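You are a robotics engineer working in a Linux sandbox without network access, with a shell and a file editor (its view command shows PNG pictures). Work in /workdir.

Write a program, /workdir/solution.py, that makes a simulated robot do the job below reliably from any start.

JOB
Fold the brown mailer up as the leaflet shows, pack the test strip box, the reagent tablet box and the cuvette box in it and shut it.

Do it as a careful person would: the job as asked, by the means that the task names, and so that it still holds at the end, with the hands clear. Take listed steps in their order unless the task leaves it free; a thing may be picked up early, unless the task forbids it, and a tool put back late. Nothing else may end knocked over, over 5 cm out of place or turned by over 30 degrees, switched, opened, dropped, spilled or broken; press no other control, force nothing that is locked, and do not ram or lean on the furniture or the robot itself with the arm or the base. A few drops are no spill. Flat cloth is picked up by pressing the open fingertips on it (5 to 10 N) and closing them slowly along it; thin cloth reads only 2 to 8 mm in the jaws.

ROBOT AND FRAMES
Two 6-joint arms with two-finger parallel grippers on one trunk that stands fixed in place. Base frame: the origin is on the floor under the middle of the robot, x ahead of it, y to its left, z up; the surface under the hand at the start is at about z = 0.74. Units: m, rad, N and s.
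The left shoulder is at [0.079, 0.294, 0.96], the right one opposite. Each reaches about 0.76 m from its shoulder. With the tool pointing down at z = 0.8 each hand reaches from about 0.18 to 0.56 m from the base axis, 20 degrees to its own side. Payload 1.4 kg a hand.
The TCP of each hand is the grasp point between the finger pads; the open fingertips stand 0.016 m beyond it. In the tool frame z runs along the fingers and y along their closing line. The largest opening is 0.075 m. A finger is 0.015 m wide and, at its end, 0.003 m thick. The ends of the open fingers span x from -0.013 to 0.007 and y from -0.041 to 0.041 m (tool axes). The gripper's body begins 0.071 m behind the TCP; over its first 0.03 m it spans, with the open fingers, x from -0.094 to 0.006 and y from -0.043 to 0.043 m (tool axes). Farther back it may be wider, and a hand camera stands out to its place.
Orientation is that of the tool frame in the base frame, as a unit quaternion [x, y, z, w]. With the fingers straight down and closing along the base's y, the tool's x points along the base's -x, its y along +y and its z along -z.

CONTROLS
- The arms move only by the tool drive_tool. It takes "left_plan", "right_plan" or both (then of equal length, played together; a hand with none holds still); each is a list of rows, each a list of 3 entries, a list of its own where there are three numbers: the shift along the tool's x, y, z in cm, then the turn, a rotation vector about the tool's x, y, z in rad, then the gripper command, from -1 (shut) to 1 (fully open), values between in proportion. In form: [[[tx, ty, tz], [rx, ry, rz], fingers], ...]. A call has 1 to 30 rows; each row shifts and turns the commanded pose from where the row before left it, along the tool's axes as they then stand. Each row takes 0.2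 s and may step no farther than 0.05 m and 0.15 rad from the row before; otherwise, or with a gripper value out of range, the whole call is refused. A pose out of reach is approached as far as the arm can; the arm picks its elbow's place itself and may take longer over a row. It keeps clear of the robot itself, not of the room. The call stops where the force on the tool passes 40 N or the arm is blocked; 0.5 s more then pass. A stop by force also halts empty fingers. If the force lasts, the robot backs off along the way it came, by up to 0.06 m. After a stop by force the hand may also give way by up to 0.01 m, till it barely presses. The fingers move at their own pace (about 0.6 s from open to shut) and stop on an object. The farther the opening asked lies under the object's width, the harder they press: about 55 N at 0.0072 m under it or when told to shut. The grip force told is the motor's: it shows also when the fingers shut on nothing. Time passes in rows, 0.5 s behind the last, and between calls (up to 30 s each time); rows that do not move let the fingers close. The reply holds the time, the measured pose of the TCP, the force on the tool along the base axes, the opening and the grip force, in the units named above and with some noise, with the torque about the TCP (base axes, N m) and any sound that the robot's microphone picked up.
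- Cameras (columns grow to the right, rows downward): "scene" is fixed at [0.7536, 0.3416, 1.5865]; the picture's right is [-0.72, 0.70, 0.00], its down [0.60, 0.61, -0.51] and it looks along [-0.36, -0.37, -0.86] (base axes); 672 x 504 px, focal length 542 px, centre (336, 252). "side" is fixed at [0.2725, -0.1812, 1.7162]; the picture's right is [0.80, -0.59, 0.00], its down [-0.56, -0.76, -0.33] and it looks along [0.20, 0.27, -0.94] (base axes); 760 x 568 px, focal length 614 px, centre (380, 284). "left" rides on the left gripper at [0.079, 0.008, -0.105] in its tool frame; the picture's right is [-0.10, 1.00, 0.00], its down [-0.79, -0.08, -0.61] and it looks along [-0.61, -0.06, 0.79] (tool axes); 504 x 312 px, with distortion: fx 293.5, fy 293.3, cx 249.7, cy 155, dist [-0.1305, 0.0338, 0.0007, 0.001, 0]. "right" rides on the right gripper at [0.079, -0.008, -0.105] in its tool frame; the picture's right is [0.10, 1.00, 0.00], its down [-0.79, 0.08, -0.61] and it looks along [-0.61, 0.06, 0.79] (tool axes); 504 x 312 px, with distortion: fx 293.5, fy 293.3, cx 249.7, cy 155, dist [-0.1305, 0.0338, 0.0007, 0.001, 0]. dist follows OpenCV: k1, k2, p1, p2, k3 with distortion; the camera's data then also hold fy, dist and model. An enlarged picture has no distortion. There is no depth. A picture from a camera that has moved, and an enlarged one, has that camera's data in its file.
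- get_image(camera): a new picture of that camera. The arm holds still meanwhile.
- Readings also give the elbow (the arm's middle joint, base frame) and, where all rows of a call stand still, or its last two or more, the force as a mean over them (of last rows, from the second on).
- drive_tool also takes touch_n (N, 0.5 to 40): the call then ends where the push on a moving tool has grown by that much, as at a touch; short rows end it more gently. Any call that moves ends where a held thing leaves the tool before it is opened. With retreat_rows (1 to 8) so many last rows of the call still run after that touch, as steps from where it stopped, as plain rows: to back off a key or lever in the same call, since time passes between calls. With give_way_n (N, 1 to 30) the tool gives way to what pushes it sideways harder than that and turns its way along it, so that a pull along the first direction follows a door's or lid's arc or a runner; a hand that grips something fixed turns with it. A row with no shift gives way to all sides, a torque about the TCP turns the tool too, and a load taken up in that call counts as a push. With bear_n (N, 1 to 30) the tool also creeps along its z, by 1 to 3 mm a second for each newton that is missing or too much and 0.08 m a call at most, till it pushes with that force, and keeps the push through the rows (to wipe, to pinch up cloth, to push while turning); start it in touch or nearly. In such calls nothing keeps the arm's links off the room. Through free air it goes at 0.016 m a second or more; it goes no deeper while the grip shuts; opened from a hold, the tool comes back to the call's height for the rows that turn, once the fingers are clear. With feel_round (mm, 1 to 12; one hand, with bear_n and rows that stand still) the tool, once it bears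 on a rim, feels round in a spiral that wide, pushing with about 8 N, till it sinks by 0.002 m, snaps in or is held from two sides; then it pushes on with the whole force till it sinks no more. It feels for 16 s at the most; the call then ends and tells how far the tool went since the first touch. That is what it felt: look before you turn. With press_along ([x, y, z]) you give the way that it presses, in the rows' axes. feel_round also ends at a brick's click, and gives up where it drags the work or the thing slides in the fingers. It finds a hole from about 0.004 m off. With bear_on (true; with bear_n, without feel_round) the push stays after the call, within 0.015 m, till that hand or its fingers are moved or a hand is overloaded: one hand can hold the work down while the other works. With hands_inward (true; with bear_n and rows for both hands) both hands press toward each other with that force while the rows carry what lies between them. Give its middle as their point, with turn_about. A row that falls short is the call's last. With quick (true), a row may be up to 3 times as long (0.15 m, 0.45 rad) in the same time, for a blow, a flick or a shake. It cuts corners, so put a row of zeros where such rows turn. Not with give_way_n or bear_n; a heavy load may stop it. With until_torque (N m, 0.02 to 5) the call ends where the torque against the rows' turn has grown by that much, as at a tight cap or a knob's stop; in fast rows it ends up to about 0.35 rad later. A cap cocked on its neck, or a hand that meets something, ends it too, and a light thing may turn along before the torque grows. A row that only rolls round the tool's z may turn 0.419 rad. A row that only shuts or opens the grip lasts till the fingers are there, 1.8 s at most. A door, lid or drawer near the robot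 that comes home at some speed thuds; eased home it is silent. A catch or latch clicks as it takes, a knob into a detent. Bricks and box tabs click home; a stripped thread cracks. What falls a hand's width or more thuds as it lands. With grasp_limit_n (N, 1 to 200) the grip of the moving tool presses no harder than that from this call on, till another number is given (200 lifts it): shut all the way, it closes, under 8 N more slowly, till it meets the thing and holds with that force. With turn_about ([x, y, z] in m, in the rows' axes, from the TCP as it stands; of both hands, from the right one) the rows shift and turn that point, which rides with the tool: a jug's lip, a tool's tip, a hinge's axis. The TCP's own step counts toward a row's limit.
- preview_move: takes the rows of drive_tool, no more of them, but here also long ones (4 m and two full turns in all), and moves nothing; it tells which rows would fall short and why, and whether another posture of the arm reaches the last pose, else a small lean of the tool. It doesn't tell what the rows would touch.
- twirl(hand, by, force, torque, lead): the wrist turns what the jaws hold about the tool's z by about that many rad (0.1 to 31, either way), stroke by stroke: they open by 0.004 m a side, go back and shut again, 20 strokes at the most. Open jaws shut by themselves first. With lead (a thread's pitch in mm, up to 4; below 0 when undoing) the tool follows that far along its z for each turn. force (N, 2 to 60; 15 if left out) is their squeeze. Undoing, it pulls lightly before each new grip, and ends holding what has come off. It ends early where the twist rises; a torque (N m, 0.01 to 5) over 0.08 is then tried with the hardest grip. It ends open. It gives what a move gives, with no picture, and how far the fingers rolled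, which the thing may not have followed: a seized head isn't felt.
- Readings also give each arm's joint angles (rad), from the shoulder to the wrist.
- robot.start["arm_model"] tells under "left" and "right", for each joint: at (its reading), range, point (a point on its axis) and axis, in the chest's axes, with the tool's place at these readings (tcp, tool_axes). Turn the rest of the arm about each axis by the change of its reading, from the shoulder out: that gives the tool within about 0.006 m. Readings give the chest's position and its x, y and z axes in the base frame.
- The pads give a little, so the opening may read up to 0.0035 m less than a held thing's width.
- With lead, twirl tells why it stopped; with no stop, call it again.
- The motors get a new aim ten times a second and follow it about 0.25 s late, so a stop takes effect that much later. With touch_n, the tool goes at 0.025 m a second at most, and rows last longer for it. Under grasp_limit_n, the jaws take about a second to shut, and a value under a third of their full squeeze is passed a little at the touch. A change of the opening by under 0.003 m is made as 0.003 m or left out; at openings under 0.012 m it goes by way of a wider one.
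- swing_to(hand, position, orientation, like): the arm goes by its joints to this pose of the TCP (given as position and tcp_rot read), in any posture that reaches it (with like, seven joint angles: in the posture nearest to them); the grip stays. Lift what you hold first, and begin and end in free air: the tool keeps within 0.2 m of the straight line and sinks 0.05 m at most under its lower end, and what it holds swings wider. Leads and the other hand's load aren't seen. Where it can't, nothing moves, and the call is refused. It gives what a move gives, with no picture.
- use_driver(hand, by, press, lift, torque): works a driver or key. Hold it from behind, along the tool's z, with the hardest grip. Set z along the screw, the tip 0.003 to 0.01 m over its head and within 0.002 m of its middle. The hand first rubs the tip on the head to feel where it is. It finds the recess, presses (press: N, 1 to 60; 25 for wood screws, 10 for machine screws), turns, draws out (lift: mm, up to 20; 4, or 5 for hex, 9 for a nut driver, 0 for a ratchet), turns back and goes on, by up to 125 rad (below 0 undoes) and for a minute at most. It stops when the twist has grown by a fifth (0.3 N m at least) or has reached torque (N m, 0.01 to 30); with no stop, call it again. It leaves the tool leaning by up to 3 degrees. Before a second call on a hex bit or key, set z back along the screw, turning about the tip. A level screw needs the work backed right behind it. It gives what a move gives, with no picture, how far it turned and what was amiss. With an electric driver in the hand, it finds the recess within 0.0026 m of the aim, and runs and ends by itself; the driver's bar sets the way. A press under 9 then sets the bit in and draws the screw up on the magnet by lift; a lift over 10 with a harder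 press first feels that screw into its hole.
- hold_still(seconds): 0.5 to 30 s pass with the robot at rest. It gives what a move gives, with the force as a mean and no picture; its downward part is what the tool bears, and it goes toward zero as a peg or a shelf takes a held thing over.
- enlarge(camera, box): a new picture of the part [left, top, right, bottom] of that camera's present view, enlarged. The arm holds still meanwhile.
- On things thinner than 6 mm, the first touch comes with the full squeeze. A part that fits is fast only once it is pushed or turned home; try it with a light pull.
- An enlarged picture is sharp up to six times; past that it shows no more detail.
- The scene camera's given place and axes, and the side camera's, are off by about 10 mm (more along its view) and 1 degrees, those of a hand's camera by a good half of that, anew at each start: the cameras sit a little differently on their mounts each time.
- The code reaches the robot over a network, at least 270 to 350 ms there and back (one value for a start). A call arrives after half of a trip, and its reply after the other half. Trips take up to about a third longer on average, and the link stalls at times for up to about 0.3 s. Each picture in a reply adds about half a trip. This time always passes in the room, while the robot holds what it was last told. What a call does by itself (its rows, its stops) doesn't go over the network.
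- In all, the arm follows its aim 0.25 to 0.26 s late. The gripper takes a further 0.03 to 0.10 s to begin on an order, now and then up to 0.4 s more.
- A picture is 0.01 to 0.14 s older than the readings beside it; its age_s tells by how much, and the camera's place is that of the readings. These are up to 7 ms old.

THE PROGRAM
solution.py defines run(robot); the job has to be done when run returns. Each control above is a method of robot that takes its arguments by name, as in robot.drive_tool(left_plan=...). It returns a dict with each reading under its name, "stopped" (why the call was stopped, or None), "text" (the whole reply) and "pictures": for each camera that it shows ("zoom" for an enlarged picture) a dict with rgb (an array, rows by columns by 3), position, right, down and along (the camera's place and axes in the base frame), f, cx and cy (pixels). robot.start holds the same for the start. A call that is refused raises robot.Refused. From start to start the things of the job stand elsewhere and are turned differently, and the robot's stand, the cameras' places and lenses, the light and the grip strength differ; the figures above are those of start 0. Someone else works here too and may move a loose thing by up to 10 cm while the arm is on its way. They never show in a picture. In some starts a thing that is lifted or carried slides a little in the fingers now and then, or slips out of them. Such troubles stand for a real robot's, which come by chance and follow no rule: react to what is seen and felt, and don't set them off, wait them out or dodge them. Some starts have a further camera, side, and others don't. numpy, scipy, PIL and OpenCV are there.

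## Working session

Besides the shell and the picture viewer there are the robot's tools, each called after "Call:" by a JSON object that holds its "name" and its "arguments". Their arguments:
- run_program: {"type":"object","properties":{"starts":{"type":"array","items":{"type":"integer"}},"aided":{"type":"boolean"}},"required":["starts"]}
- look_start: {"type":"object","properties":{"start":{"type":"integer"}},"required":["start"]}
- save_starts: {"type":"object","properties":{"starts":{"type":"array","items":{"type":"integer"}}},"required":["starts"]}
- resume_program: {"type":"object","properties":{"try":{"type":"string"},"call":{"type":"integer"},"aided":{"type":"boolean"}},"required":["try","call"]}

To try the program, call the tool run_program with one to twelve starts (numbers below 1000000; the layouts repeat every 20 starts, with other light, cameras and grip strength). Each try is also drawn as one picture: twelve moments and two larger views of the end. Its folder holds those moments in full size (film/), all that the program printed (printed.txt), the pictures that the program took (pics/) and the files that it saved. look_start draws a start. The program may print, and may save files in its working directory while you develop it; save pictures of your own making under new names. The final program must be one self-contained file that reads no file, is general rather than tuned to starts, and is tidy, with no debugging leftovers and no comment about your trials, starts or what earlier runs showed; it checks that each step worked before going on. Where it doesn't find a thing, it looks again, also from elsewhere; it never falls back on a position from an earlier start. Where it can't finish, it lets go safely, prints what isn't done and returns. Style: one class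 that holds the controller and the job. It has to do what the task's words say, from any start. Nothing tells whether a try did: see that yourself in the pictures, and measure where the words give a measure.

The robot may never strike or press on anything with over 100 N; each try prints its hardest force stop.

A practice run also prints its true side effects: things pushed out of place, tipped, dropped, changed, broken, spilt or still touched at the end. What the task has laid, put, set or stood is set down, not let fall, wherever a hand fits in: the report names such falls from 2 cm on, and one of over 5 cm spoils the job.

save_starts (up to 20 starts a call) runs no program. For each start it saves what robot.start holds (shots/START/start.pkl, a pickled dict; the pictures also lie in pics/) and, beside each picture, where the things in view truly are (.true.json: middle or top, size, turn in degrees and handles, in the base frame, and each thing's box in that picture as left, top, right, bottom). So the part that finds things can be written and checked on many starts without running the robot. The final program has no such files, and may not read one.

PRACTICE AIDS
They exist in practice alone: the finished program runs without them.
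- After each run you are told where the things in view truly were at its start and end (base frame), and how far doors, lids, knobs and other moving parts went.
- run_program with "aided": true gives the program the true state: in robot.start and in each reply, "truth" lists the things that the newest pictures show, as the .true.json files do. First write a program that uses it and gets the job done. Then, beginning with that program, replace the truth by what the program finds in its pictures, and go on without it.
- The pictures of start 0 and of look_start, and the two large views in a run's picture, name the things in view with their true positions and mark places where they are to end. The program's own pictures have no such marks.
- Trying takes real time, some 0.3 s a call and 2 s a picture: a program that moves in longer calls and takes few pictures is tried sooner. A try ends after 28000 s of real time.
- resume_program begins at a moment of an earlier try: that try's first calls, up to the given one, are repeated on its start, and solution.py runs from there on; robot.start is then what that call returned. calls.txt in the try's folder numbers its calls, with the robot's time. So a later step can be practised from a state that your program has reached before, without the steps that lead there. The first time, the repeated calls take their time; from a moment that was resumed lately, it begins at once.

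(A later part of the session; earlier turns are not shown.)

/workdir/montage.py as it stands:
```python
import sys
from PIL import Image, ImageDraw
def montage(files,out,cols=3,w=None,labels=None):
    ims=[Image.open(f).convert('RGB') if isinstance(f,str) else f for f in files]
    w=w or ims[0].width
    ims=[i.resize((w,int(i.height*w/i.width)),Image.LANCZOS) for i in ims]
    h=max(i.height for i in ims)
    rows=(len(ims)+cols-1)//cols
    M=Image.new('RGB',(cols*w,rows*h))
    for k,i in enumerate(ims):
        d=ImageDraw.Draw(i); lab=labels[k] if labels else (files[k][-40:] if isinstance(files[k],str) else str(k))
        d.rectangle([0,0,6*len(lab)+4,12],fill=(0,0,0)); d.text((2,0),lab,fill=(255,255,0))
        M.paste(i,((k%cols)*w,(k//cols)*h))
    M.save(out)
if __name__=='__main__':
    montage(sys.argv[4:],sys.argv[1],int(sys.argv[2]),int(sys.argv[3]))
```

```bash
cd /workdir; cat p2_vision.py; cat p3_ctrl.py
```

```text
def rim_samples(spacing=4.0):
    """For each panel, points along the top and bottom of its outline and the outline's direction."""
    samples = {}
    for name, panel in PANELS.items():
        corners = np.array(panel[3], float)
        points, ways = [], []
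        for a, b in zip(corners, np.roll(corners, -1, 0)):
            length = np.linalg.norm(b - a)
            count = max(1, round(length / spacing))
            for k in range(count):
                for z in (0, CARD):
                    points.append([*(a + (b - a) * (k + 0.5) / count), z])
                    ways.append([*((b - a) / length), 0])
        solid = np.array([[*corner, z] for corner in corners for z in (0, CARD)])
        samples[name] = np.array(points), np.array(ways), solid
    return samples


RIMS = rim_samples()


def to_pixels(view, points):
    """Pixels of points that are given in the camera's own axes."""
    xy = points[:, :2] / np.maximum(points[:, 2:], 1e-3)
    if view.get('dist') is not None:
        k1, k2, p1, p2 = view['dist'][:4]
        r2 = np.minimum((xy ** 2).sum(1, keepdims=True), 1.6)
        x, y = xy[:, :1], xy[:, 1:]
        xy = xy * (1 + k1 * r2 + k2 * r2 * r2) + np.c_[2 * p1 * x * y + p2 * (r2 + 2 * x * x),
                                                       p1 * (r2 + 2 * y * y) + 2 * p2 * x * y]
    return xy * [view['f'], view.get('fy', view['f'])] + [view['cx'], view['cy']]


def project(view, points):
    return to_pixels(view, (np.atleast_2d(points) - view['eye']) @ view['rot'].T)


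def nudged(view, change):
    """The view with its camera turned about a point in front of it, and shifted."""
    rot = turn(change[:3]) @ view['rot']
    pivot = view['eye'] + view['depth'] * view['rot'][2]
    return {**view, 'rot': rot, 'eye': pivot - rot.T @ (view['depth'] * Z + change[3:])}


def sample(image, pixels):
    pixels = pixels.astype(np.float32)
    return cv2.remap(image, pixels[..., 0], pixels[..., 1], cv2.INTER_LINEAR, borderMode=cv2.BORDER_CONSTANT)


def own_fingers(rgb):
    """Where a hand camera's picture shows the dark gripper it rides on."""
    light = cv2.GaussianBlur(rgb.max(2).astype(np.float32), (0, 0), 1)
    dark = (light < 0.22 * np.percentile(light, 85)).astype(np.uint8)
    dark[:100] = 0
    dark[-3:] = 1
    labels = cv2.connectedComponents(dark)[1]
    return cv2.dilate((labels == labels[-1, 0]).astype(np.uint8), np.ones((7, 7))) > 0


def brownness(rgb):
    """1 on brown card, -1 on the blue table and about 0 on grey things, in light and in shadow."""
    smooth = cv2.GaussianBlur(rgb.astype(np.float32), (0, 0), 0.7)
    red, blue, light = smooth[..., 0], smooth[..., 2], smooth.mean(2)
    hue = (red - blue) / (red + blue + 12)
    lit = light > 0.8 * np.percentile(light, 60)
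    card, table = hue[lit & (hue > 0.08)], hue[lit & (hue < -0.08)]
    high = np.median(card) if len(card) > 200 else 0.22
    low = np.median(table) if len(table) > 200 else -0.22
    return np.clip((hue - (high + low) / 2) / (0.3 * (high - low)), -1, 1).astype(np.float32)


def placed_frames(place, folds):
    rot, origin = frame_of(place)
    return {name: (rot @ r, rot @ t + origin) for name, (r, t) in panel_frames(folds).items()}


def silhouette(view, frames):
    """The mailer's outline in a view: panel numbers, points in their panels, pixels, outward normals."""
    height, width = view['rgb'].shape[:2]
    mask = np.zeros((height * 4, width * 4), np.uint8)
    parts = []
    for number, (name, (points, ways, solid)) in enumerate(RIMS.items()):
        rot = view['rot'] @ frames[name][0]
        shift = view['rot'] @ (frames[name][1] - view['eye'])
        seen = points @ rot.T + shift
        hull = np.r_[seen, solid @ rot.T + shift]
        hull = hull[hull[:, 2] > 15]
        if len(hull) > 2:
            corners = np.clip((to_pixels(view, hull) + 0.5) * 4, -2e4, 2e4).astype(np.int32)
            cv2.fillConvexPoly(mask, cv2.convexHull(corners), 1)
        parts.append((np.full(len(points), number), points, seen, seen + 0.5 * ways @ rot.T))
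    numbers, points, seen, ahead = map(np.concatenate, zip(*parts))
    pixels = to_pixels(view, seen)
    along = to_pixels(view, ahead) - pixels
    normals = along[:, ::-1] * [1, -1] / (np.linalg.norm(along, axis=1, keepdims=True) + 1e-9)

    def covered(distance):
        return sample(mask, ((pixels + normals * distance + 0.5) * 4 - 0.5)[None])[0] > 0

    normals[covered(2) & ~covered(-2)] *= -1
    keep = (seen[:, 2] > 20) & (pixels > 5).all(1) & (pixels < [width - 6, height - 6]).all(1)
    keep &= ~covered(0.7) & ~covered(3) & ~covered(5) & covered(-2) & covered(-5)
    return numbers[keep], points[keep], pixels[keep], normals[keep]


def card_edges(brown, pixels, normals, reach):
    """How far along each normal the card gives way to the table, and where it clearly does."""
    steps = np.arange(-reach - 4, reach + 4.1, 0.5)
    profile = sample(brown, pixels[:, None] + normals[:, None] * steps[None, :, None])
    sums = np.cumsum(np.pad(profile, ((0, 0), (1, 0))), 1)
    at, rows = np.arange(8, len(steps) - 8), np.arange(len(pixels))
    inside, outside = (sums[:, at] - sums[:, at - 8]) / 8, (sums[:, at + 1] - sums[:, at + 9]) / 8
    score = np.where((inside > 0.35) & (outside > 0.35), inside + outside - 0.3 * (steps[at] / reach) ** 2, -9)
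    best = score.argmax(1)
    near = profile[rows[:, None], at[best][:, None] + np.arange(-3, 4)]
    return steps[at[best]] + 0.25 * near.sum(1), score[rows, best] > 0.8


def fit_mailer(views, place, folds, place_doubt, fold_doubts=None, camera_doubt=(0.2, 0.7), reach=30):
    """Moves the mailer, its creases and the cameras, each within its doubt, till the outline fits."""
    names = list(fold_doubts or {})
    doubt = np.r_[place_doubt, [fold_doubts[name] for name in names],
                  np.tile(np.repeat([np.radians(camera_doubt[0]), camera_doubt[1]], 3), len(views))]
    first = 3 + len(names)

    def state(z):
        x = z * doubt
        bent = {**folds, **{name: folds.get(name, 0) + x[3 + k] for k, name in enumerate(names)}}
        return place + x[:3], bent, [nudged(view, x[first + 6 * k:][:6]) for k, view in enumerate(views)]

    def misses(z):
        where, bent, cameras = state(z)
        rots, shifts = map(np.array, zip(*placed_frames(where, bent).values()))
        return np.concatenate([
            ((project(camera, np.einsum('nij,nj->ni', rots[numbers], points) + shifts[numbers]) - found)
             * normals).sum(1) for camera, (numbers, points, found, normals) in zip(cameras, matches)])

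    z = np.zeros(len(doubt))
    for span in [s for s in (48, 36, 24, 16, 10, 6) if s <= reach * 1.2] + [4, 3, 3]:
        where, bent, cameras = state(z)
        frames, matches, expected = placed_frames(where, bent), [], []
        for camera in cameras:
            numbers, points, pixels, normals = silhouette(camera, frames)
            if len(pixels):
                offset, clear = card_edges(camera['brown'], pixels, normals, span)
                expected.append(numbers[~sample(camera['hidden'], pixels[None])[0].astype(bool)])
            else:
                offset, clear = np.zeros(0), np.zeros(0, bool)
            matches.append((numbers[clear], points[clear], (pixels + normals * offset[:, None])[clear],
                            normals[clear]))
        if sum(len(match[0]) for match in matches) < 12:
            return None
        miss = misses(z)
        slope = np.stack([(misses(z + 1e-3 * e) - miss) / 1e-3 for e in np.eye(len(z))], 1)
        for k in range(5):
            scale = max(span / (3 + 1.5 * k), 0.7)
            weight = 0.25 / (scale ** 2 + miss ** 2)
            information = slope.T @ (slope * weight[:, None]) + np.eye(len(z))
            step = -np.linalg.solve(information, slope.T @ (weight * miss) + z)
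            z, miss = z + step, miss + slope @ step
    where, bent, cameras = state(z)
    good = np.concatenate([match[0] for match in matches])[np.abs(miss) < 1.5]
    return {'place': where, 'folds': bent, 'views': cameras,
            'spread': np.linalg.inv(information) * np.outer(doubt, doubt),
            'found': dict(zip(PANELS, np.bincount(good, minlength=len(PANELS)))),
            'expected': dict(zip(PANELS, np.bincount(np.concatenate(expected), minlength=len(PANELS)))),
            'count': len(good)}


def fingertip_pixel(light, guess):
    """The end of the dark finger that points up near this pixel."""
    col, row = np.round(guess).astype(int)
    window = cv2.resize(light[row - 30:row + 30, col - 28:col + 28], None, fx=4, fy=4,
                        interpolation=cv2.INTER_CUBIC)
    dark = window < (np.percentile(window, 5) + np.median(window[:100])) / 2
    _, labels, stats, _ = cv2.connectedComponentsWithStats(dark.astype(np.uint8))
    finger = labels == 1 + stats[1:, cv2.CC_STAT_AREA].argmax()
    top = min(np.argmax(finger.sum(1) >= 8), len(finger) - 13)
    return np.array([(np.flatnonzero(finger[top + 12]).mean() + 0.5) / 4 + col - 28.5, top / 4 + row - 30.5])


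class Trouble(Exception):
    """A step of the job could not be done."""


class MailerPacker:
    """The controller of both arms, and the job."""

    def __init__(self, robot):
        self.robot = robot
        self.reading = robot.start
        chest = np.array(robot.start['chest position'])
        self.arms = {hand: nominal_arm(robot.start['arm_model'][hand], chest) for hand in HANDS}
        self.errors = {hand: USUAL_ERRORS.copy() for hand in HANDS}
        self.aim = {hand: self.read_pose(hand) for hand in HANDS}
        self.opening = {hand: self.gap(hand) for hand in HANDS}
        self.place = None
        self.folds = {}

    # ---- Where the hands are

    def read_pose(self, hand):
        return (np.array(self.reading[hand + '_position']) * 1000,
                Rotation.from_quat(self.reading[hand + '_tcp_rot']).as_matrix())

    def gap(self, hand):
        return self.reading[hand + '_finger_gap'] * 1000

    def joints(self, hand):
        coarse = np.array(self.reading[hand + '_joint angles'])[JOINTS]
        return solve_joints(lambda q: chain(self.arms[hand], q), *self.read_pose(hand), coarse)[0]

    def pose(self, hand, place=None):
        """Where the middle between the fingertips truly is, and the attitude, in the mailer's frame."""
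        tcp, tool = true_chain(self.arms[hand], self.joints(hand), self.errors[hand])[:2]
        rot, origin = frame_of(self.place if place is None else place)
        return rot.T @ (tcp + TIP * tool[:, 2] - origin), rot.T @ tool

    def force(self, hand):
        return frame_of(self.place)[0].T @ self.reading[hand + '_wrist_force']

    # ---- Moving

    def command_for(self, hand, tip, tool, push, joints, place):
        """The pose to command, and its joints, so that the fingertips stand at tip and exert push."""
        arm, errors = self.arms[hand], self.errors[hand]
        rot, origin = frame_of(place)
        tip, tool = rot @ tip + origin, rot @ tool
        joints = solve_joints(lambda q: true_chain(arm, q, errors), tip - TIP * tool[:, 2], tool, joints)[0]
        points, axes = true_chain(arm, joints, errors)[2:]
        give = (np.cross(axes, tip - points) @ (rot @ push[:3]) + axes @ (rot @ push[3:])) / JOINT_STIFFNESS
        return chain(arm, joints + give)[:2], joints

    def move(self, left=None, right=None, step=45, spin=8, place=None, **options):
        """Drives each hand through its stations, both in step with each other; tells if all went.

        A station is (tip, attitude[, opening[, push]]). step and spin limit a row, in mm and degrees.
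        """
        place = self.place if place is None else place
        ways = {hand: [] if way is None else way if isinstance(way, list) else [way]
                for hand, way in zip(HANDS, (left, right))}
        joints = {hand: self.joints(hand) for hand in HANDS}
        rows, trail = {hand: [] for hand in HANDS}, {hand: [self.aim[hand]] for hand in HANDS}
        for k in range(max(map(len, ways.values()))):
            ends = dict(self.aim)
            for hand in HANDS:
                if k < len(ways[hand]):
                    tip, tool, opening, push = (*ways[hand][k], None, None)[:4]
                    push = np.r_[[] if push is None else push, np.zeros(6)][:6]
                    ends[hand], joints[hand] = self.command_for(hand, np.array(tip, float), tool, push,
                                                                joints[hand], place)
                    self.opening[hand] = self.opening[hand] if opening is None else opening
            shifts = {h: ends[h][0] + TIP * ends[h][1][:, 2] - self.aim[h][0] - TIP * self.aim[h][1][:, 2]
                      for h in HANDS}
            turns = {h: turn_vector(self.aim[h][1].T @ ends[h][1]) for h in HANDS}
            count = int(np.ceil(max(0.5, *(np.linalg.norm(shifts[h]) / step for h in HANDS),
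                                    *(np.degrees(np.linalg.norm(turns[h])) / spin for h in HANDS))))
            for hand in HANDS:
                for _ in range(count):
                    tcp, tool = self.aim[hand]
                    turned = tool @ turn(turns[hand] / count)
                    shift = shifts[hand] / count + TIP * (tool[:, 2] - turned[:, 2])
                    rows[hand].append([(tool.T @ shift / 10).tolist(), (turns[hand] / count).tolist(),
                                       float(np.clip(2 * self.opening[hand] / OPEN - 1, -1, 1))])
                    self.aim[hand] = tcp + shift, turned
                    trail[hand].append(self.aim[hand])
        for k in range(0, len(rows['left']), 30):
            self.reading = self.robot.drive_tool(left_plan=rows['left'][k:k + 30],
                                                 right_plan=rows['right'][k:k + 30], **options)
            if self.reading['stopped'] or 'out of reach' in self.reading['text']:
                for hand in HANDS:
                    if ways[hand] or 'touch_n' not in options:
                        self.aim[hand] = self.read_pose(hand)
                return False
        return True

    # ---- Seeing

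    def view_of(self, name, picture):
        """A picture with its camera's true pose and the maps that the fits use."""
        view = {key: picture[key] for key in ('rgb', 'f', 'fy', 'cx', 'cy', 'dist') if key in picture}
        view['rot'] = Rotation.from_matrix([picture['right'], picture['down'], picture['along']]).as_matrix()
        view['eye'] = np.array(picture['position']) * 1000
        view['brown'] = brownness(view['rgb'])
        view['hidden'] = np.zeros(view['brown'].shape, np.uint8)
        view['depth'] = 900.0
        if name in HANDS:
            tcp, tool = self.read_pose(name)
            view.update(depth=145.0, joints=self.joints(name), gap=self.gap(name),
                        mount=(view['rot'] @ tool, tool.T @ (view['eye'] - tcp)))
            view['rot'], view['eye'] = self.hand_camera(name, view, self.errors[name])
            view['hidden'] = own_fingers(view['rgb']).astype(np.uint8)
            view['brown'][view['hidden'] > 0] = 0
        return view

    def hand_camera(self, hand, view, errors):
        tcp, tool = true_chain(self.arms[hand], view['joints'], errors)[:2]
        return view['mount'][0] @ turn(-errors[12:15]) @ tool.T, tcp + tool @ (view['mount'][1] + errors[15:])

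    def look(self, name):
        reply = self.robot.get_image(camera=name)
        self.reading = {**self.reading, **reply}
        return self.view_of(name, reply['pictures'][name])

    def solve_errors(self, shots):
        """Finds both arms' errors and the blank's place from hand pictures fitted to the flat blank."""
        start = self.place.copy()
        ends = {}
        for hand in HANDS:
            views = [view for name, view, _ in shots if name == hand]
            light = np.percentile([view['rgb'].max(2) for view in views], 70, axis=0).astype(np.float32)
            rot, eye = views[0]['mount']
            ends[hand] = views[0], [fingertip_pixel(light, guess)
                                    for guess in to_pixels(views[0], (FINGER_ENDS - eye) @ rot.T)]

        def state(z):
            return ({hand: USUAL_ERRORS + ERROR_SPREAD * z[18 * k:][:18] for k, hand in enumerate(HANDS)},
                    start + z[36:] * [30, 30, 5])

        def misses(z):
            errors, place = state(z)
            (old_rot, old_origin), (new_rot, new_origin) = frame_of(start), frame_of(place)
            back = old_rot @ new_rot.T
            out = [z]
            for hand, view, weight in shots:
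                rot, eye = self.hand_camera(hand, view, errors[hand])
                rot, eye = rot @ back.T, back @ (eye - new_origin) + old_origin
                out.append(weight @ np.r_[turn_vector(view['rot'] @ rot.T),
                                          view['rot'] @ (eye + view['depth'] * rot[2] - view['eye'])
                                          - view['depth'] * Z])
            for hand, (view, pixels) in ends.items():
                rot, eye = view['mount'][0] @ turn(-errors[hand][12:15]), view['mount'][1] + errors[hand][15:]
                out.append(2 * (to_pixels(view, (FINGER_ENDS - eye) @ rot.T) - pixels).ravel())
            return np.concatenate(out)

        result = least_squares(misses, np.zeros(39), loss='soft_l1', f_scale=2, max_nfev=15)
        self.errors, self.place = state(result.x)
        return result.cost / len(shots)

    def calibrate(self):
        """Looks at the flat blank from several postures to learn where the hands truly are."""
        postures = [(-40, 130, 160, 0, 0, 0), (0, 170, 70, 0, 0, 25), (110, 130, 60, 0, -20, 15),
                    (30, 170, 80, -90, 0, 0), (0, 125, 100, 45, 0, 10), (-50, 125, 70, -20, -12, 0)]
        level = np.array([np.clip(self.place[0], 330, 380), self.place[1], 0])
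        shots = []
        for u, v, z, heading, lean_u, lean_v in postures:
            self.move(**{hand: [([u, k * v, z], attitude(k * heading, lean_u, k * lean_v), OPEN)] * 2
                         for hand, k in SIDE.items()}, place=level)
            for hand in HANDS:
                fit = fit_mailer([self.look(hand)], self.place, {}, [1e-3] * 3, camera_doubt=(4.5, 15), reach=36)
                if fit and fit['count'] > 70:
                    spread = 2 * fit['spread'][3:, 3:] + np.diag([np.radians(0.1) ** 2] * 3 + [0.16] * 3)
                    shots.append((hand, fit['views'][0], np.linalg.cholesky(np.linalg.inv(spread)).T))
        return self.solve_errors(shots), len(shots)
```

```bash
cd /workdir; cat p4_job.py; cat exp.py; cat log.sh l2.sh show.sh; ls runs 2>/dev/null | tail -70
```

```text
    # ---- The folds

    def drag(self, goal, press=12):
        """Slides the mailer to goal under both hands' fingertips."""
        start, ways = self.place.copy(), {}
        count = int(max(np.linalg.norm((goal - start)[:2]) / 10, abs(goal[2] - start[2]) / 4)) + 1
        for hand, k in SIDE.items():
            def at(place, z):
                return about(Z, place[2]) @ [-10, k * 135, z] + [place[0], place[1], 0]
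            tool = about(Z, (start[2] + goal[2]) / 2) @ attitude(k * 60, 0, k * 10)
            pull = at(goal, 0) - at(start, 0)
            push = press * (0.3 * pull / (np.linalg.norm(pull) + 1) - Z)
            ways[hand] = ([(at(start, z), tool, 0) for z in (50, 8, 3)] + [(at(start, 2), tool, 0, -press * Z)]
                          + [(at(start + (goal - start) * f, 2), tool, 0, push) for f in np.linspace(0, 1, count + 1)]
                          + [(at(goal, 2), tool, 0, -press * Z), (at(goal, 4), tool, 0), (at(goal, 40), tool, 0)])
        return self.move(**ways, place=np.zeros(3))

    def lever_stations(self, panel, edge, outward, heading, width, angles, press, grip=0, share=0.0):
        """Stations of a hand that has one finger on a panel's edge and the other at its crease."""
        stations = []
        for angle in angles:
            rot, shift = panel_frames({**self.folds, panel: angle})[panel]
            tool = rot @ turn(np.cross(Z, outward) * 3 / width) @ attitude(heading)
            across = tool[:, 1] * np.sign(tool[:, 1] @ rot @ outward)
            force = -press * Z
            stations.append((rot @ [*edge, 0] + shift - 1.2 * Z - across * width / 2, tool, grip,
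                             np.r_[force, np.cross(across * width * (share - 0.5), force)]))
        return stations

    def vise(self, hand, back=0, opening=0, press=0, wall=None, tilt=0):
        """The station of a hand that pinches the front wall, or stands back from there."""
        k = SIDE[hand]
        bend = about(V, (self.folds['front'] if wall is None else wall) - 90)
        tool = bend @ attitude(-k * 90, 0, k * 36)
        tip = [-54, k * 58, CARD / 2] + bend @ (32 * Z) - back * tool[:, 2]
        pivot = k * (98 if self.folds.get(hand + ' outer', 0) > 45 else 228) * V
        roll = about(U, -k * np.degrees(tilt / (abs(pivot[1]) + 228)))
        return roll @ (tip - pivot) + pivot, roll @ tool, opening, -press * Z

    def ear_stations(self, hand, end, angles, off=5, push=0):
        k, name = SIDE[hand], f'{hand} {end} ear'
        tool = attitude(k * 80, -30, k * 33) if end == 'back' else attitude(k * 72, 2, k * 30)
        stations = []
        for angle in angles:
            rot, shift = panel_frames({**self.folds, name: angle})[name]
            stations.append((rot @ [88 if end == 'back' else -88, k * 133, -off] + shift, tool, 0, push * rot[:, 2]))
        return stations

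    def roll_stations(self, hand):
        """Stations that stand a side wall up, roll its inner wall over and straddle the two."""
        k, stations = SIDE[hand], []
        for v, z, lean_u, lean_v, opening, push_v, push_z in (
                (205, 9, -10, 56, 0, 0, 0), (198, 30, -12, 56, 0, -0.5, 1.5), (183, 56, -16, 56, 0, -1, 1.5),
                (160, 82, -20, 56, 30, -1.5, 1), (132, 98, -24, 56, 58, -2, 0.5), (104, 103, -28, 56, 60, -2.5, 0),
                (84, 102, -28, 56, 60, -5, -1), (68, 97, -28, 54, 60, -4.5, -3), (54, 80, -28, 35, 56, -2, -5),
                (50, 62, -28, 18, 54, 0, -6), (50, 45, -28, 5, 52, 2, -6), (54, 28, -28, 0, 48, 3, -5),
                (56, 20, -28, 0, 46, 3, -3)):
            tool = about(U, -k * lean_v) @ attitude(0, lean_u, 0)
            tip = [-8, k * v, z] + k * tool[:, 1] * opening / 2
            stations.append((tip, tool, opening, [0, k * push_v, push_z]))
        return stations
def run(robot):
    c=Dev(robot,'054_start16/flap.pkl'); c.sync()
    c.move(None,([20,-210,200],attitude(0,0,-48),0))
    wing(c,'right'); c.sync()
    lidoff(c,'left'); c.sync(); c.save('wingR')
    c.move([([40,220,190],attitude(0,0,50),0)],([-60,-190,150],attitude(30,0,-40),30))
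    grip(c,'right'); c.sync()
    wing(c,'left'); c.sync()
    ungrip(c,'right'); c.sync(); c.save('wings')
    close(c); shut(c)
#!/bin/bash
FILT=${FILT:-}
d=${1:-$(ls -d runs/* | sort -V | tail -1)}; echo $d; cat $d/log.txt | sed -E "$FILT"; cat $d/printed.txt
#!/bin/bash
FILT='s/ (lbe|lfe|rbe|rfe|lo|ro|li|ri|lt|rt)=[-0-9.]+//g; s/ (back|front)=(89|90)\.[0-9]//g' ./log.sh $1
#!/bin/bash
# show.sh [cols] [width] [run]: montage of the pictures the last run took
d=${3:-$(ls -d runs/* | sort -V | tail -1)}
python3 montage.py v/s.png ${1:-3} ${2:-560} $(ls $d/pics/*.png | grep -v '/000_')
echo $d
002_start0
003_start0
004_start0
005_start0
006_start0
007_start0
008_start0
009_start0
010_start0
011_start2
012_start16
013_start16
014_start16
015_start16
016_start16
017_start16
018_start11
018_start16
018_start3
019_start16
020_start16
021_start16
022_start16
023_start16
024_start16
025_start16
026_start16
027_start16
028_start16
029_start16
030_start16
031_start16
032_start16
033_start16
034_start16
035_start16
036_start16
037_start16
038_start16
039_start16
040_start16
041_start16
042_start16
043_start16
044_start16
045_start16
046_start16
047_start16
048_start16
049_start16
050_start16
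051_start16
052_start16
053_start16
054_start16
055_start16
```

```bash
cd /workdir; cat dev.py
```

```text
# ======== development only
import pickle, time, os
np.set_printoptions(precision=1,suppress=True,linewidth=200)
LOG=open('log.txt','w');T0=time.time()
def print(*a): LOG.write(' '.join(map(str,a))+'\n'); LOG.flush()
NM={'front wall':'front','back wall':'back','lid':'lid','tuck flap':'flap'}
for _h in HANDS: NM.update({f'{_h} front ear':f'{_h} front ear',f'{_h} back ear':f'{_h} back ear',f'{_h} outer wall':f'{_h} outer',f'{_h} wall top':f'{_h} top',f'{_h} inner wall':f'{_h} inner',f'{_h} lid wing':f'{_h} wing'})
def short(n): return ''.join(w[0] for w in n.split()) if ' ' in n else n
class Spy:
    def __init__(s,robot,n=0): s.r=robot; s.start=robot.start; s.Refused=robot.Refused; s.n=n; s.truth=robot.start.get('truth',[])
    def __getattr__(s,k):
        def f(**kw):
            s.n+=1; r=getattr(s.r,k)(**kw)
            if r.get('truth'): s.truth=r['truth']
            return r
        return f
class Dev(MailerPacker):
    def __init__(s,robot,ck=None):
        if ck:
            d=pickle.load(open('/workdir/runs/'+ck,'rb')); s.__dict__.update(d); s.robot=Spy(robot,d['calls']); s.reading={**s.reading,**robot.start}
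        else: super().__init__(Spy(robot))
        s.last=''
    def resync(s,calls):
        s.robot.n=calls; s.aim={h:s.read_pose(h) for h in HANDS}; s.opening={h:s.gap(h) for h in HANDS}; s.sync()
    def save(s,name):
        d={k:v for k,v in s.__dict__.items() if k!='robot'}; d['calls']=s.robot.n; d['reading']={k:v for k,v in s.reading.items() if k!='pictures'}
        pickle.dump(d,open(name+'.pkl','wb')); print('== checkpoint',name,'call',s.robot.n,'t',s.reading['time'],'real %.0f'%(time.time()-T0))
    def tplace(s):
        for t in s.robot.truth:
            if t['name']=='brown mailer': return np.array([t['centre'][0]*1000,t['centre'][1]*1000,(t['yaw']+90+180)%360-180])
    def tfolds(s): return {NM[t['name'][13:]]:t['now'] for t in s.robot.truth if 'now' in t}
    def sync(s):
        s.place=s.tplace()+s.bias; s.folds.update(s.tfolds())
    def state(s):
        o=''
        for t in s.robot.truth:
            if t['name']=='brown mailer' and s.place is not None:
                d=s.tplace()+getattr(s,'bias',0)-s.place; o+=f"M{(about(Z,-s.place[2])@[d[0],d[1],0])[:2].round()} {d[2]:.0f}deg"+(f" tilt{t['tilt']} z{t['centre'][2]*1000-741.5:.0f}" if t['tilt'] else '')+' '
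        return o+' '.join(f'{short(k)}={v:.1f}' for k,v in sorted(s.tfolds().items()) if abs(v)>.7)
    def move(s,left=None,right=None,tag='',**kw):
        ok=super().move(left,right,**kw)
        if tag or not ok or 'sound' in s.reading['text']: s.log(tag,{h:(w[-1] if isinstance(w,list) else w) for h,w in zip(HANDS,(left,right)) if w is not None},kw.get('place'))
        return ok
    def command_for(s,hand,tip,tool,push,joints,place):
        r=super().command_for(hand,tip,tool,push,joints,place); q=r[1]; rg=s.arms[hand]['range']; m=np.degrees(np.minimum(q-rg[:,0],rg[:,1]-q))
        if m.min()<5 or q[2]<.45: print('   LIMIT',hand,tip,np.degrees(q).round())
        return r
    def log(s,tag='',hands={},place=None):
        o=f"{tag} #{s.robot.n}"
        for h in hands:
            p=s.pose(h,place)[0]; o+=f" | {h[0]} {p}"+(f" e{p-hands[h][0]}" if isinstance(hands,dict) else '')+f" F{s.force(h).round()} g{s.gap(h):.1f}"
        ex=[l for l in s.reading['text'].split('\n') if not (l.startswith(('left_','right_','time','chest','stops so')) or 'joints allow' in l)]
        st=s.state(); print(o,*[e[:130] for e in ex],'\n      '+st if st!=s.last else ''); s.last=st
    def zoom(s,cam='scene',P=(0,0,30),size=300):
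        c=s.cams[cam]; rot,o=frame_of(s.place); p=o+rot@P; q=project(c,p)[0]; w=size*c['f']/((p-c['eye'])@c['rot'][2])/2; hh,ww=c['shape']
        s.robot.enlarge(camera=cam,box=[int(max(0,q[0]-w*4/3)),int(max(0,q[1]-w)),int(min(ww,q[0]+w*4/3)),int(min(hh,q[1]+w))])
        st=s.state()
        if st!=s.last: print('      '+st)
        s.last=st
    def boot(s):
        s.cams={}
        for n in ('scene','side'):
            v=s.view_of(n,s.robot.start['pictures'][n]); v['shape']=v['rgb'].shape[:2]; s.cams[n]={k:v[k] for k in v if k not in('rgb','brown','hidden')}
        s.place=s.tplace(); p=s.place.copy(); print('calib',s.calibrate()); s.bias=s.place-p; print('bias',s.bias)
        for h in HANDS: e=s.errors[h]; print(h,np.degrees(e[:9]),e[9:12],np.degrees(e[12:15]),e[15:])
def pad(p,R,w,d,push=None):
    y=R[:,1]*np.sign(R[:,1]@np.array(d,float)); return (np.array(p,float)-y*w/2,R,w,push)
def ab(pA,R,w,d,P,grip=None,M=(0,0,0)):
    "finger toward d has its pad tip at pA and presses down with P"
    y=R[:,1]*np.sign(R[:,1]@np.array(d,float)); F=np.array([0,0,-P])
    return (np.array(pA,float)-y*w/2,R,w if grip is None else grip,np.r_[F,np.cross(y*w/2,F)+M])
def arc(a,r,v,off=1.5):
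    return np.array([-54,v,.3])+about(V,a)@[-r,0,-off]
def holdway(p,R,P=20,w=0,side=(0,0,0)):
    p=np.array([*p[:2],2.])
    return [(p-R[:,2]*50,R,w),(p+6*Z,R,w),(p+Z,R,w),(p,R,w,-P*Z/2),(p,R,w,-P*Z+side)]
def unhold(p,R,w=0):
    p=np.array([*p[:2],2.]); return [(p+2*Z,R,w),(p+10*Z,R,w),(p-R[:,2]*50,R,w)]
def prise(c,h,panel,edge,outward,heading,top,N=26,width=56):
    edge=np.array(edge,float); kw=dict(panel=panel,outward=outward,heading=heading); o=outward[:2]*2; mv=lambda w,**k:c.move(**{h:w},**k)
    s=c.lever_stations(edge=edge+o,width=width+7,angles=[0],press=0,grip=width+7,**kw)[0]
    mv([(s[0]+[0,0,40],)+s[1:],(s[0]+[0,0,8],)+s[1:]],grasp_limit_n=200)
    mv([(s[0]+[0,0,1.5],)+s[1:]]+c.lever_stations(edge=edge+o,width=width+7,angles=[0],press=32,grip=width+7,share=.2,**kw),step=5,tag='press')
    mv(c.lever_stations(edge=edge,width=width+1,angles=[0]*6,press=32,share=.1,**kw),grasp_limit_n=N,tag='squeeze')
    mv(c.lever_stations(edge=edge,width=width,angles=np.linspace(5,top,7),press=32,**kw),spin=4,tag='rolled')
    c.robot.hold_still(seconds=2)
    mv(c.lever_stations(edge=edge,width=width,angles=[top*.36],press=15,**kw),spin=5)
    s=c.lever_stations(edge=edge+o,width=width+7,angles=[top*.36],press=0,grip=width+7,**kw)[0]
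    mv([s]*2+[(s[0]-40*s[1][:,2],)+s[1:]],grasp_limit_n=200,tag='off')
def shove(c,goal,u=53):
    ways={}
    for h,k in SIDE.items():
        at=lambda pl,uu,z: about(Z,pl[2])@[uu,k*65,z]+[pl[0],pl[1],0]
        R=attitude(-k*90,-10,k*35)
        ways[h]=[(at(c.place,25,70),R,0),(at(c.place,25,11),R,0),(at(c.place,u-4,11),R,0)]+[(at(c.place+(goal-c.place)*f,u,11),R,0) for f in (.2,.4,.6,.8,1,1)]+[(at(goal,u-15,15),R,0),(at(goal,u-25,70),R,0)]
    c.move(**ways,place=np.zeros(3),step=25); c.sync(); print('shoved',c.place,c.state())
def stage2(c):
    HR=attitude(0,0,-30); HP=(0,-150)
    def stick(a,r,lu,lv,over=0,f=0,v=-20,off=0):
        R=attitude(-90,lu,lv)
        rot=about(-V,a); return (np.array([54,v,1.5])+rot@[r,0,-1.5]+over*R[:,2]+(4+off)*R[:,1]*np.sign(R[0,1]),R,0,f*rot[:,2])
    a0=c.folds['back']
    c.move(([0,60,120],attitude(-90,-10,30),0),([-80,-120,130],attitude(45,0,-25),0))
    c.move(([120,20,220],attitude(-90,-35,40),0),([-20,-190,100],HR,0))
    c.move(stick(a0,220,-35,40,-20,off=12),([0,-170,80],HR,0),tag='over')
    c.move([stick(a0,220,-35,40,25,off=12)],holdway(HP,HR),tag='hold')
    c.move([stick(a,220,-32,37,25,1) for a in (a0+3,70,85)],step=20,tag='85')
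    c.move([stick(a,r,lu,lv,ov,300/r) for a,r,lu,lv,ov in ((100,220,-15,25,25),(112,195,0,20,0),(125,140,0,20,0),(135,85,0,20,0))],step=15,tag='135')
    for a in (143,147): c.move([stick(a,70,0,20,0,9)],step=5,tag=str(a))
    c.robot.hold_still(seconds=6); c.zoom('side',(0,0,50),400)
    c.move([stick(*s) for s in ((135,85,0,20),(125,140,0,20),(110,195,0,20),(95,220,-20,30,20),(80,220,-30,35,15),(80,220,-30,35,-25))],step=25,tag='off')
    c.move([([60,170,260],attitude(-45,-10,30),0)],unhold(HP,HR),tag='unhold')
OTHER={'left':'right','right':'left'}
def backed(s,d): return (s[0]-d*s[1][:,2],)+tuple(s[1:3])
def grip(c,h):
    mv=lambda w,**kw:c.move(**{h:w},**kw)
    mv([c.vise(h,70,36),c.vise(h,35,36),c.vise(h,0,36)],grasp_limit_n=200)
    mv([c.vise(h)]*4,tag='vise')
    mv([c.vise(h,wall=88,press=p) for p in (5,14)],tag='pressed')
def ungrip(c,h):
    c.move(**{h:[c.vise(h,wall=88)]+[c.vise(h,0,30,wall=86)]*2+[c.vise(h,80,30,wall=86)]},tag='ungrip')
def ear(c,h,end,top=142):
    k=SIDE[h]; name=f'{h} {end} ear'; mv=lambda w,**kw:c.move(**{h:w},**kw); a0=c.folds[name]
    p=c.ear_stations(h,end,[a0],off=28 if end=='back' else 24)[0]
    mv([backed(p,90),backed(p,40),p],tag='behind '+short(name))
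    mv(c.ear_stations(h,end,np.linspace(a0,top,12),push=2.8),step=12,tag='top')
    c.robot.hold_still(seconds=5); c.zoom('side',(0,k*60,30),250)
    e=c.ear_stations(h,end,[120,100,80,62])
    mv(e+[backed(e[-1],90)],step=20,tag='off')
def nudge(c,h):
    k=SIDE[h]; R=attitude(0,0,k*58); mv=lambda w,**kw:c.move(**{h:w},**kw)
    mv([([60,k*200,90],R,0),([92,k*150,50],R,0),([92,k*80,38],R,0)],tag='behind')
    mv([([66,k*80,40],R,0,-2*U),([60,k*80,40],R,0,-5*U),([60,k*80,40],R,0,-5*U)],step=10,tag='nudge')
    mv([([80,k*80,40],R,0),([80,k*170,60],R,0)],tag='off')
def side(c,h):
    k=SIDE[h]; o=OTHER[h]; mv=lambda w,**kw:c.move(**{h:w},**kw); S=c.roll_stations(h)
    s=S[0]; out=(s[0]+[0,k*45,2],)+s[1:]
    c.move(**{h:[(out[0]+[0,0,60],)+out[1:],out],o:[c.vise(o,wall=90),c.vise(o,wall=92,tilt=40)]},tag='tilt')
    mv([s])
    c.move(**{o:[c.vise(o,wall=90),c.vise(o,wall=91,press=15)]},step=5,tag='down')
    mv(S[1:6],step=15,tag='up')
    for i in (6,8,10):
        mv(S[i:i+2],step=10,tag=f'roll{i+1}')
    mv(S[12:],step=10,tag='roll')
    R=attitude(0,-28,0)
    mv([([-8,k*86,22],R,32)]*2,tag='low')
    for N in (18,22,26):
        mv([([-8,k*93,23],R,0)]*6,grasp_limit_n=N,tag=f'pinch{N}')
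        if c.gap(h)<11: break
    for z,P in ((22,10),(20,16),(17,20),(14,22),(11,22)):
        mv([([-8,k*94,z],R,0,-P*Z)]*2,tag=f'slide{z}')
        if 'click' in c.reading['text']: break
    mv([([-8,k*94,c.pose(h)[0][2]+2],R,0)]*2,tag='easy')
    mv([([-8,k*94,14],R,20)]*2,tag='open')
    mv([backed(([-8,k*95,10],R,22),100)],tag='up')
def at_panel(c,name,p,**f):
    rot,sh=panel_frames({**c.folds,**{k.replace('_',' '):v for k,v in f.items()}})[name]; return rot@p+sh,rot
def lidgrip(c,h):
    k=SIDE[h]; R=attitude(-k*90,0,k*70); p=np.array([54,k*72,118.]); mv=lambda w,**kw:c.move(**{h:w},**kw)
    mv([backed((p+[-40,0,20],R,40),110),backed((p,R,40),100),backed((p,R,40),40),(p,R,40)],grasp_limit_n=200)
    mv([(p,R,0)]*4,tag='lidvise')
def lidoff(c,h):
    k=SIDE[h]; R=attitude(-k*90,0,k*70); p=np.array([54,k*72,118.])
    c.move(**{h:[(p,R,24)]*3+[backed((p,R,24),100)]},tag='lidoff')
def flap(c,h,top):
    k=SIDE[h]; mv=lambda w,**kw:c.move(**{h:w},**kw)
    def st(a,off=5,F=0,s=39):
        p,rot=at_panel(c,'flap',[220+s,0,-off],flap=a); return (p,attitude(-k*90,np.interp(a,[0,90,130,165],[-5,-20,-35,-48]),k*45),0,F*rot[:,2])
    s0=st(0,20)
    mv([(s0[0]+[-30,k*120,30],)+s0[1:],backed(s0,45),s0],tag='behind flap')
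    mv([st(a,F=6) for a in np.linspace(0,90,8)],step=12,tag='90')
    mv([st(a,F=6) for a in np.linspace(100,top,6)],step=12,tag='top')
    c.robot.hold_still(seconds=5); c.zoom('side',(30,0,140),300)
    e=[st(a) for a in np.linspace(top-15,top*.6-20,4)]
    mv(e+[backed(e[-1],90)],step=20,tag='off')
def wing(c,h,top=146):
    k=SIDE[h]; mv=lambda w,**kw:c.move(**{h:w},**kw); name=h+' wing'; R=attitude(k*78,-8,k*50)
    def st(a,off=5,F=0):
        p,rot=at_panel(c,name,[165,k*123,-off],**{h+'_wing':a}); return (p,R,0,F*rot[:,2])
    a0=c.folds[name]; s0=st(a0,24)
    mv([backed(s0,110),backed(s0,45),s0],tag='behind wing')
    mv([st(a,F=4) for a in np.linspace(a0,top,12)],step=12,tag='top')
    c.robot.hold_still(seconds=5); c.zoom('side',(30,k*60,110),300)
    e=[st(a) for a in (120,100,80,62)]
    mv(e+[backed(e[-1],90)],step=20,tag='off')
def follow(c,h,stations,gain=.7,limit=22,tag='',shift=lambda:0):
    off=np.zeros(3)
    for i,s in enumerate(stations):
        d=shift()
        c.move(**{h:(s[0]+d+off,)+tuple(s[1:])},step=8)
        e=s[0]+shift()-c.pose(h)[0]; off=off+gain*e; off*=min(1,limit/np.linalg.norm(off))
        if tag: c.log(f'{tag}{i} off{off}',{h:s})
def flap(c,h,top):
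    k=SIDE[h]; mv=lambda w,**kw:c.move(**{h:w},**kw); o=OTHER[h]
    def st(a,off=5,F=0,s=43):
        p,rot=at_panel(c,'flap',[220+s,0,-off],flap=a); return (p,attitude(-k*90,np.interp(a,[0,90,130,165],[-5,-20,-35,-48]),k*45),0,F*rot[:,2])
    s0=st(0,20)
    mv([(s0[0]+[-30,k*120,30],)+s0[1:],backed(s0,45),s0],tag='behind flap')
    p0,R0=c.pose(o)
    def shift():
        p,R=c.pose(o); q=np.array([54,0,167.]); return p+R@R0.T@(q-p0)-q
    follow(c,h,[st(a,F=6.5) for a in [*np.arange(0,top,15),top,top]],tag='f',shift=shift)
    c.robot.hold_still(seconds=5); c.zoom('side',(30,0,140),300)
    e=[st(a) for a in np.linspace(top-15,top*.6-20,4)]
    mv(e+[backed(e[-1],90)],step=20,tag='off')
def vblock(c,h,L,f,s,r,lu=None,F=(0,0,0),lv=15):
    k=SIDE[h]
    B=at_panel(c,'flap',[220+s,0,-.5],lid=L,flap=f,back=90)[0]; A=at_panel(c,'lid',[220-r,0,-.5],lid=L,back=90)[0]
    d=A-B; 
    if lu is None: lu=-np.degrees(np.arctan2(d[2],d[0]))
    R=attitude(-k*90,lu,k*lv); y=R[:,1]*np.sign(R[0,1]); w=d@y
    return (B+y*w/2,R,w,np.array(F,float))
def straddle(c,h,L,f,F=0,out=0,up=0,w=56):
    k=SIDE[h]; R=attitude(k*18,-12-L*.3,k*28); y=k*R[:,1]
    p=at_panel(c,'flap',[220+11,0,0],lid=L,flap=f,back=90)[0]; p[1]=k*(84.5+out)-y[1]*w
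    return (p+y*w/2+up*Z,R,w,F*np.array([-.12,0,-1]))
def capture(c):
    both=lambda *S,**kw: c.move(*[[straddle(c,h,*s) for s in S] for h in HANDS],**kw)
    both((0,70,0,45,45),(0,70,0,18,22),(0,70,0,18,4),tag='over')
    both((0,80,2,16),(0,85,3,8),(0,88,3,0),step=5,tag='in'); c.zoom('side',(30,0,140),300)
    for L,f,F in ((0,95,5.5),(6,93,5.5),(12,90,4.5),(20,85,3.5),(28,80,2.7),(36,76,2.3)):
        both((L,f,F),step=5,tag=f'L{L}')
    c.robot.hold_still(seconds=2)
    both((33,76,0,10,0),(28,65,0,20,15),(28,65,0,50,60),tag='off')
def vblock(c,h,L,f,s,lu,F=(0,0,0),lv=25,v=15,slack=0):
    k=SIDE[h]; R=attitude(-k*90,lu,k*lv); y=R[:,1]*np.sign(R[0,1])
    B=at_panel(c,'flap',[220+s,v,0],lid=L,flap=f,back=90)[0]; A,rot=at_panel(c,'lid',[220,0,0],lid=L,back=90); n=rot[:,2]
    w=((A-B)@n)/(y@n)+slack
    return (B+y*w/2+(6*np.sin(np.radians(lv)))*Z,R,w,np.array(F,float))
def close(c,h='right',o='left'):
    mv=lambda w,**kw:c.move(**{h:w},**kw); Rb=attitude(0,0,58)
    s=vblock(c,h,0,100,22,-4,slack=5)
    c.move([([70,230,90],Rb,0),([95,150,50],Rb,0),([85,28,42],Rb,0),([63,28,42],Rb,0)],[([-40,-110,230],s[1],s[2]),(s[0]+[0,-10,40],)+s[1:3],(s[0]+[0,0,22],)+s[1:3]],tag='over')
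    mv([s[:3]+([0,0,-7],)],step=5,tag='press')
    for L,Fu,Fz in ((5,-1.5,-8),(12,-1.5,-7),(20,-1,-5.5),(30,-.8,-4),(40,-.5,-3.5),(48,0,-3)):
        mv([vblock(c,h,L,max(101-L,74),22,-4,(Fu,0,Fz))],step=5,tag=f'L{L}')
    c.save('V'); c.zoom('scene',(0,0,80),260)
    for L,f,s,lu,Fu,Fz in ((50,80,26,-12,1,-3.5),(52,92,30,-20,2.5,-4),(53,104,32,-25,4,-4.5),(54,113,32,-25,4.7,-4.8),(60,113,30,-25,4.7,-4.8),(66,112,24,-25,5,-5)):
        c.move([([63,28,42],Rb,0,-max(Fu-1.5,0)*U)]*2,[vblock(c,h,L,f,s,lu,(Fu,0,Fz))]*2,step=4,tag=f'L{L} {f}')
        if L in (54,66): c.zoom('scene',(0,0,80),260)
    c.save('in')
def rider(c,o,q):
    p0,R0=c.pose(o); q=np.array(q,float)
    def shift():
        p,R=c.pose(o); return p+R@R0.T@(q-p0)-q
    return shift
def wing(c,h,top=155):
    k=SIDE[h]; mv=lambda w,**kw:c.move(**{h:w},**kw); name=h+' wing'
    def st(a,off=5,F=0):
        p,rot=at_panel(c,name,[163,k*124,-off],**{h+'_wing':a}); return (p,attitude(k*78,np.interp(a,[0,60,150],[10,0,-14]),k*50),0,F*rot[:,2])
    a0=c.folds[name]; s0=st(a0,22); shift=rider(c,OTHER[h],[54,k*87,110])
    mv([backed(s0,110),backed(s0,45),s0],tag='behind wing')
    mv([st(a,F=4.5) for a in np.linspace(a0,top-25,11)],step=12,tag='most')
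    follow(c,h,[st(a,F=4) for a in (top-12,top,top,top)],tag='w',shift=shift)
    c.robot.hold_still(seconds=5)
    e=[st(a) for a in (120,100,80,62)]
    mv(e+[backed(e[-1],90)],step=20,tag='off')
def shut(c,h='right'):
    mv=lambda w,**kw:c.move(**{h:w},**kw); R=attitude(90,-25,-25); y=R[:,1]*np.sign(R[0,1])
    for L,w in ((68,42),(72,52),(78,56),(84,56),(88,56),(90,56),(91,56)):
        p=at_panel(c,'lid',[200,15,-1],lid=L,back=90)[0]
        mv([(p-y*w/2+2.5*Z,R,w,(0,0,-6))]*2,step=4,tag=f'L{L}')
    c.robot.hold_still(seconds=6); c.zoom('scene',(0,0,60),260)
    c.move([([90,60,45],attitude(0,0,58),0),([90,220,100],attitude(0,0,58),0)],[(p-y*w/2+10*Z,R,w),(p-y*w/2+[-30,-120,100],R,w)],step=15,tag='free')
    c.robot.hold_still(seconds=8); c.zoom('scene',(0,0,60),260)
```

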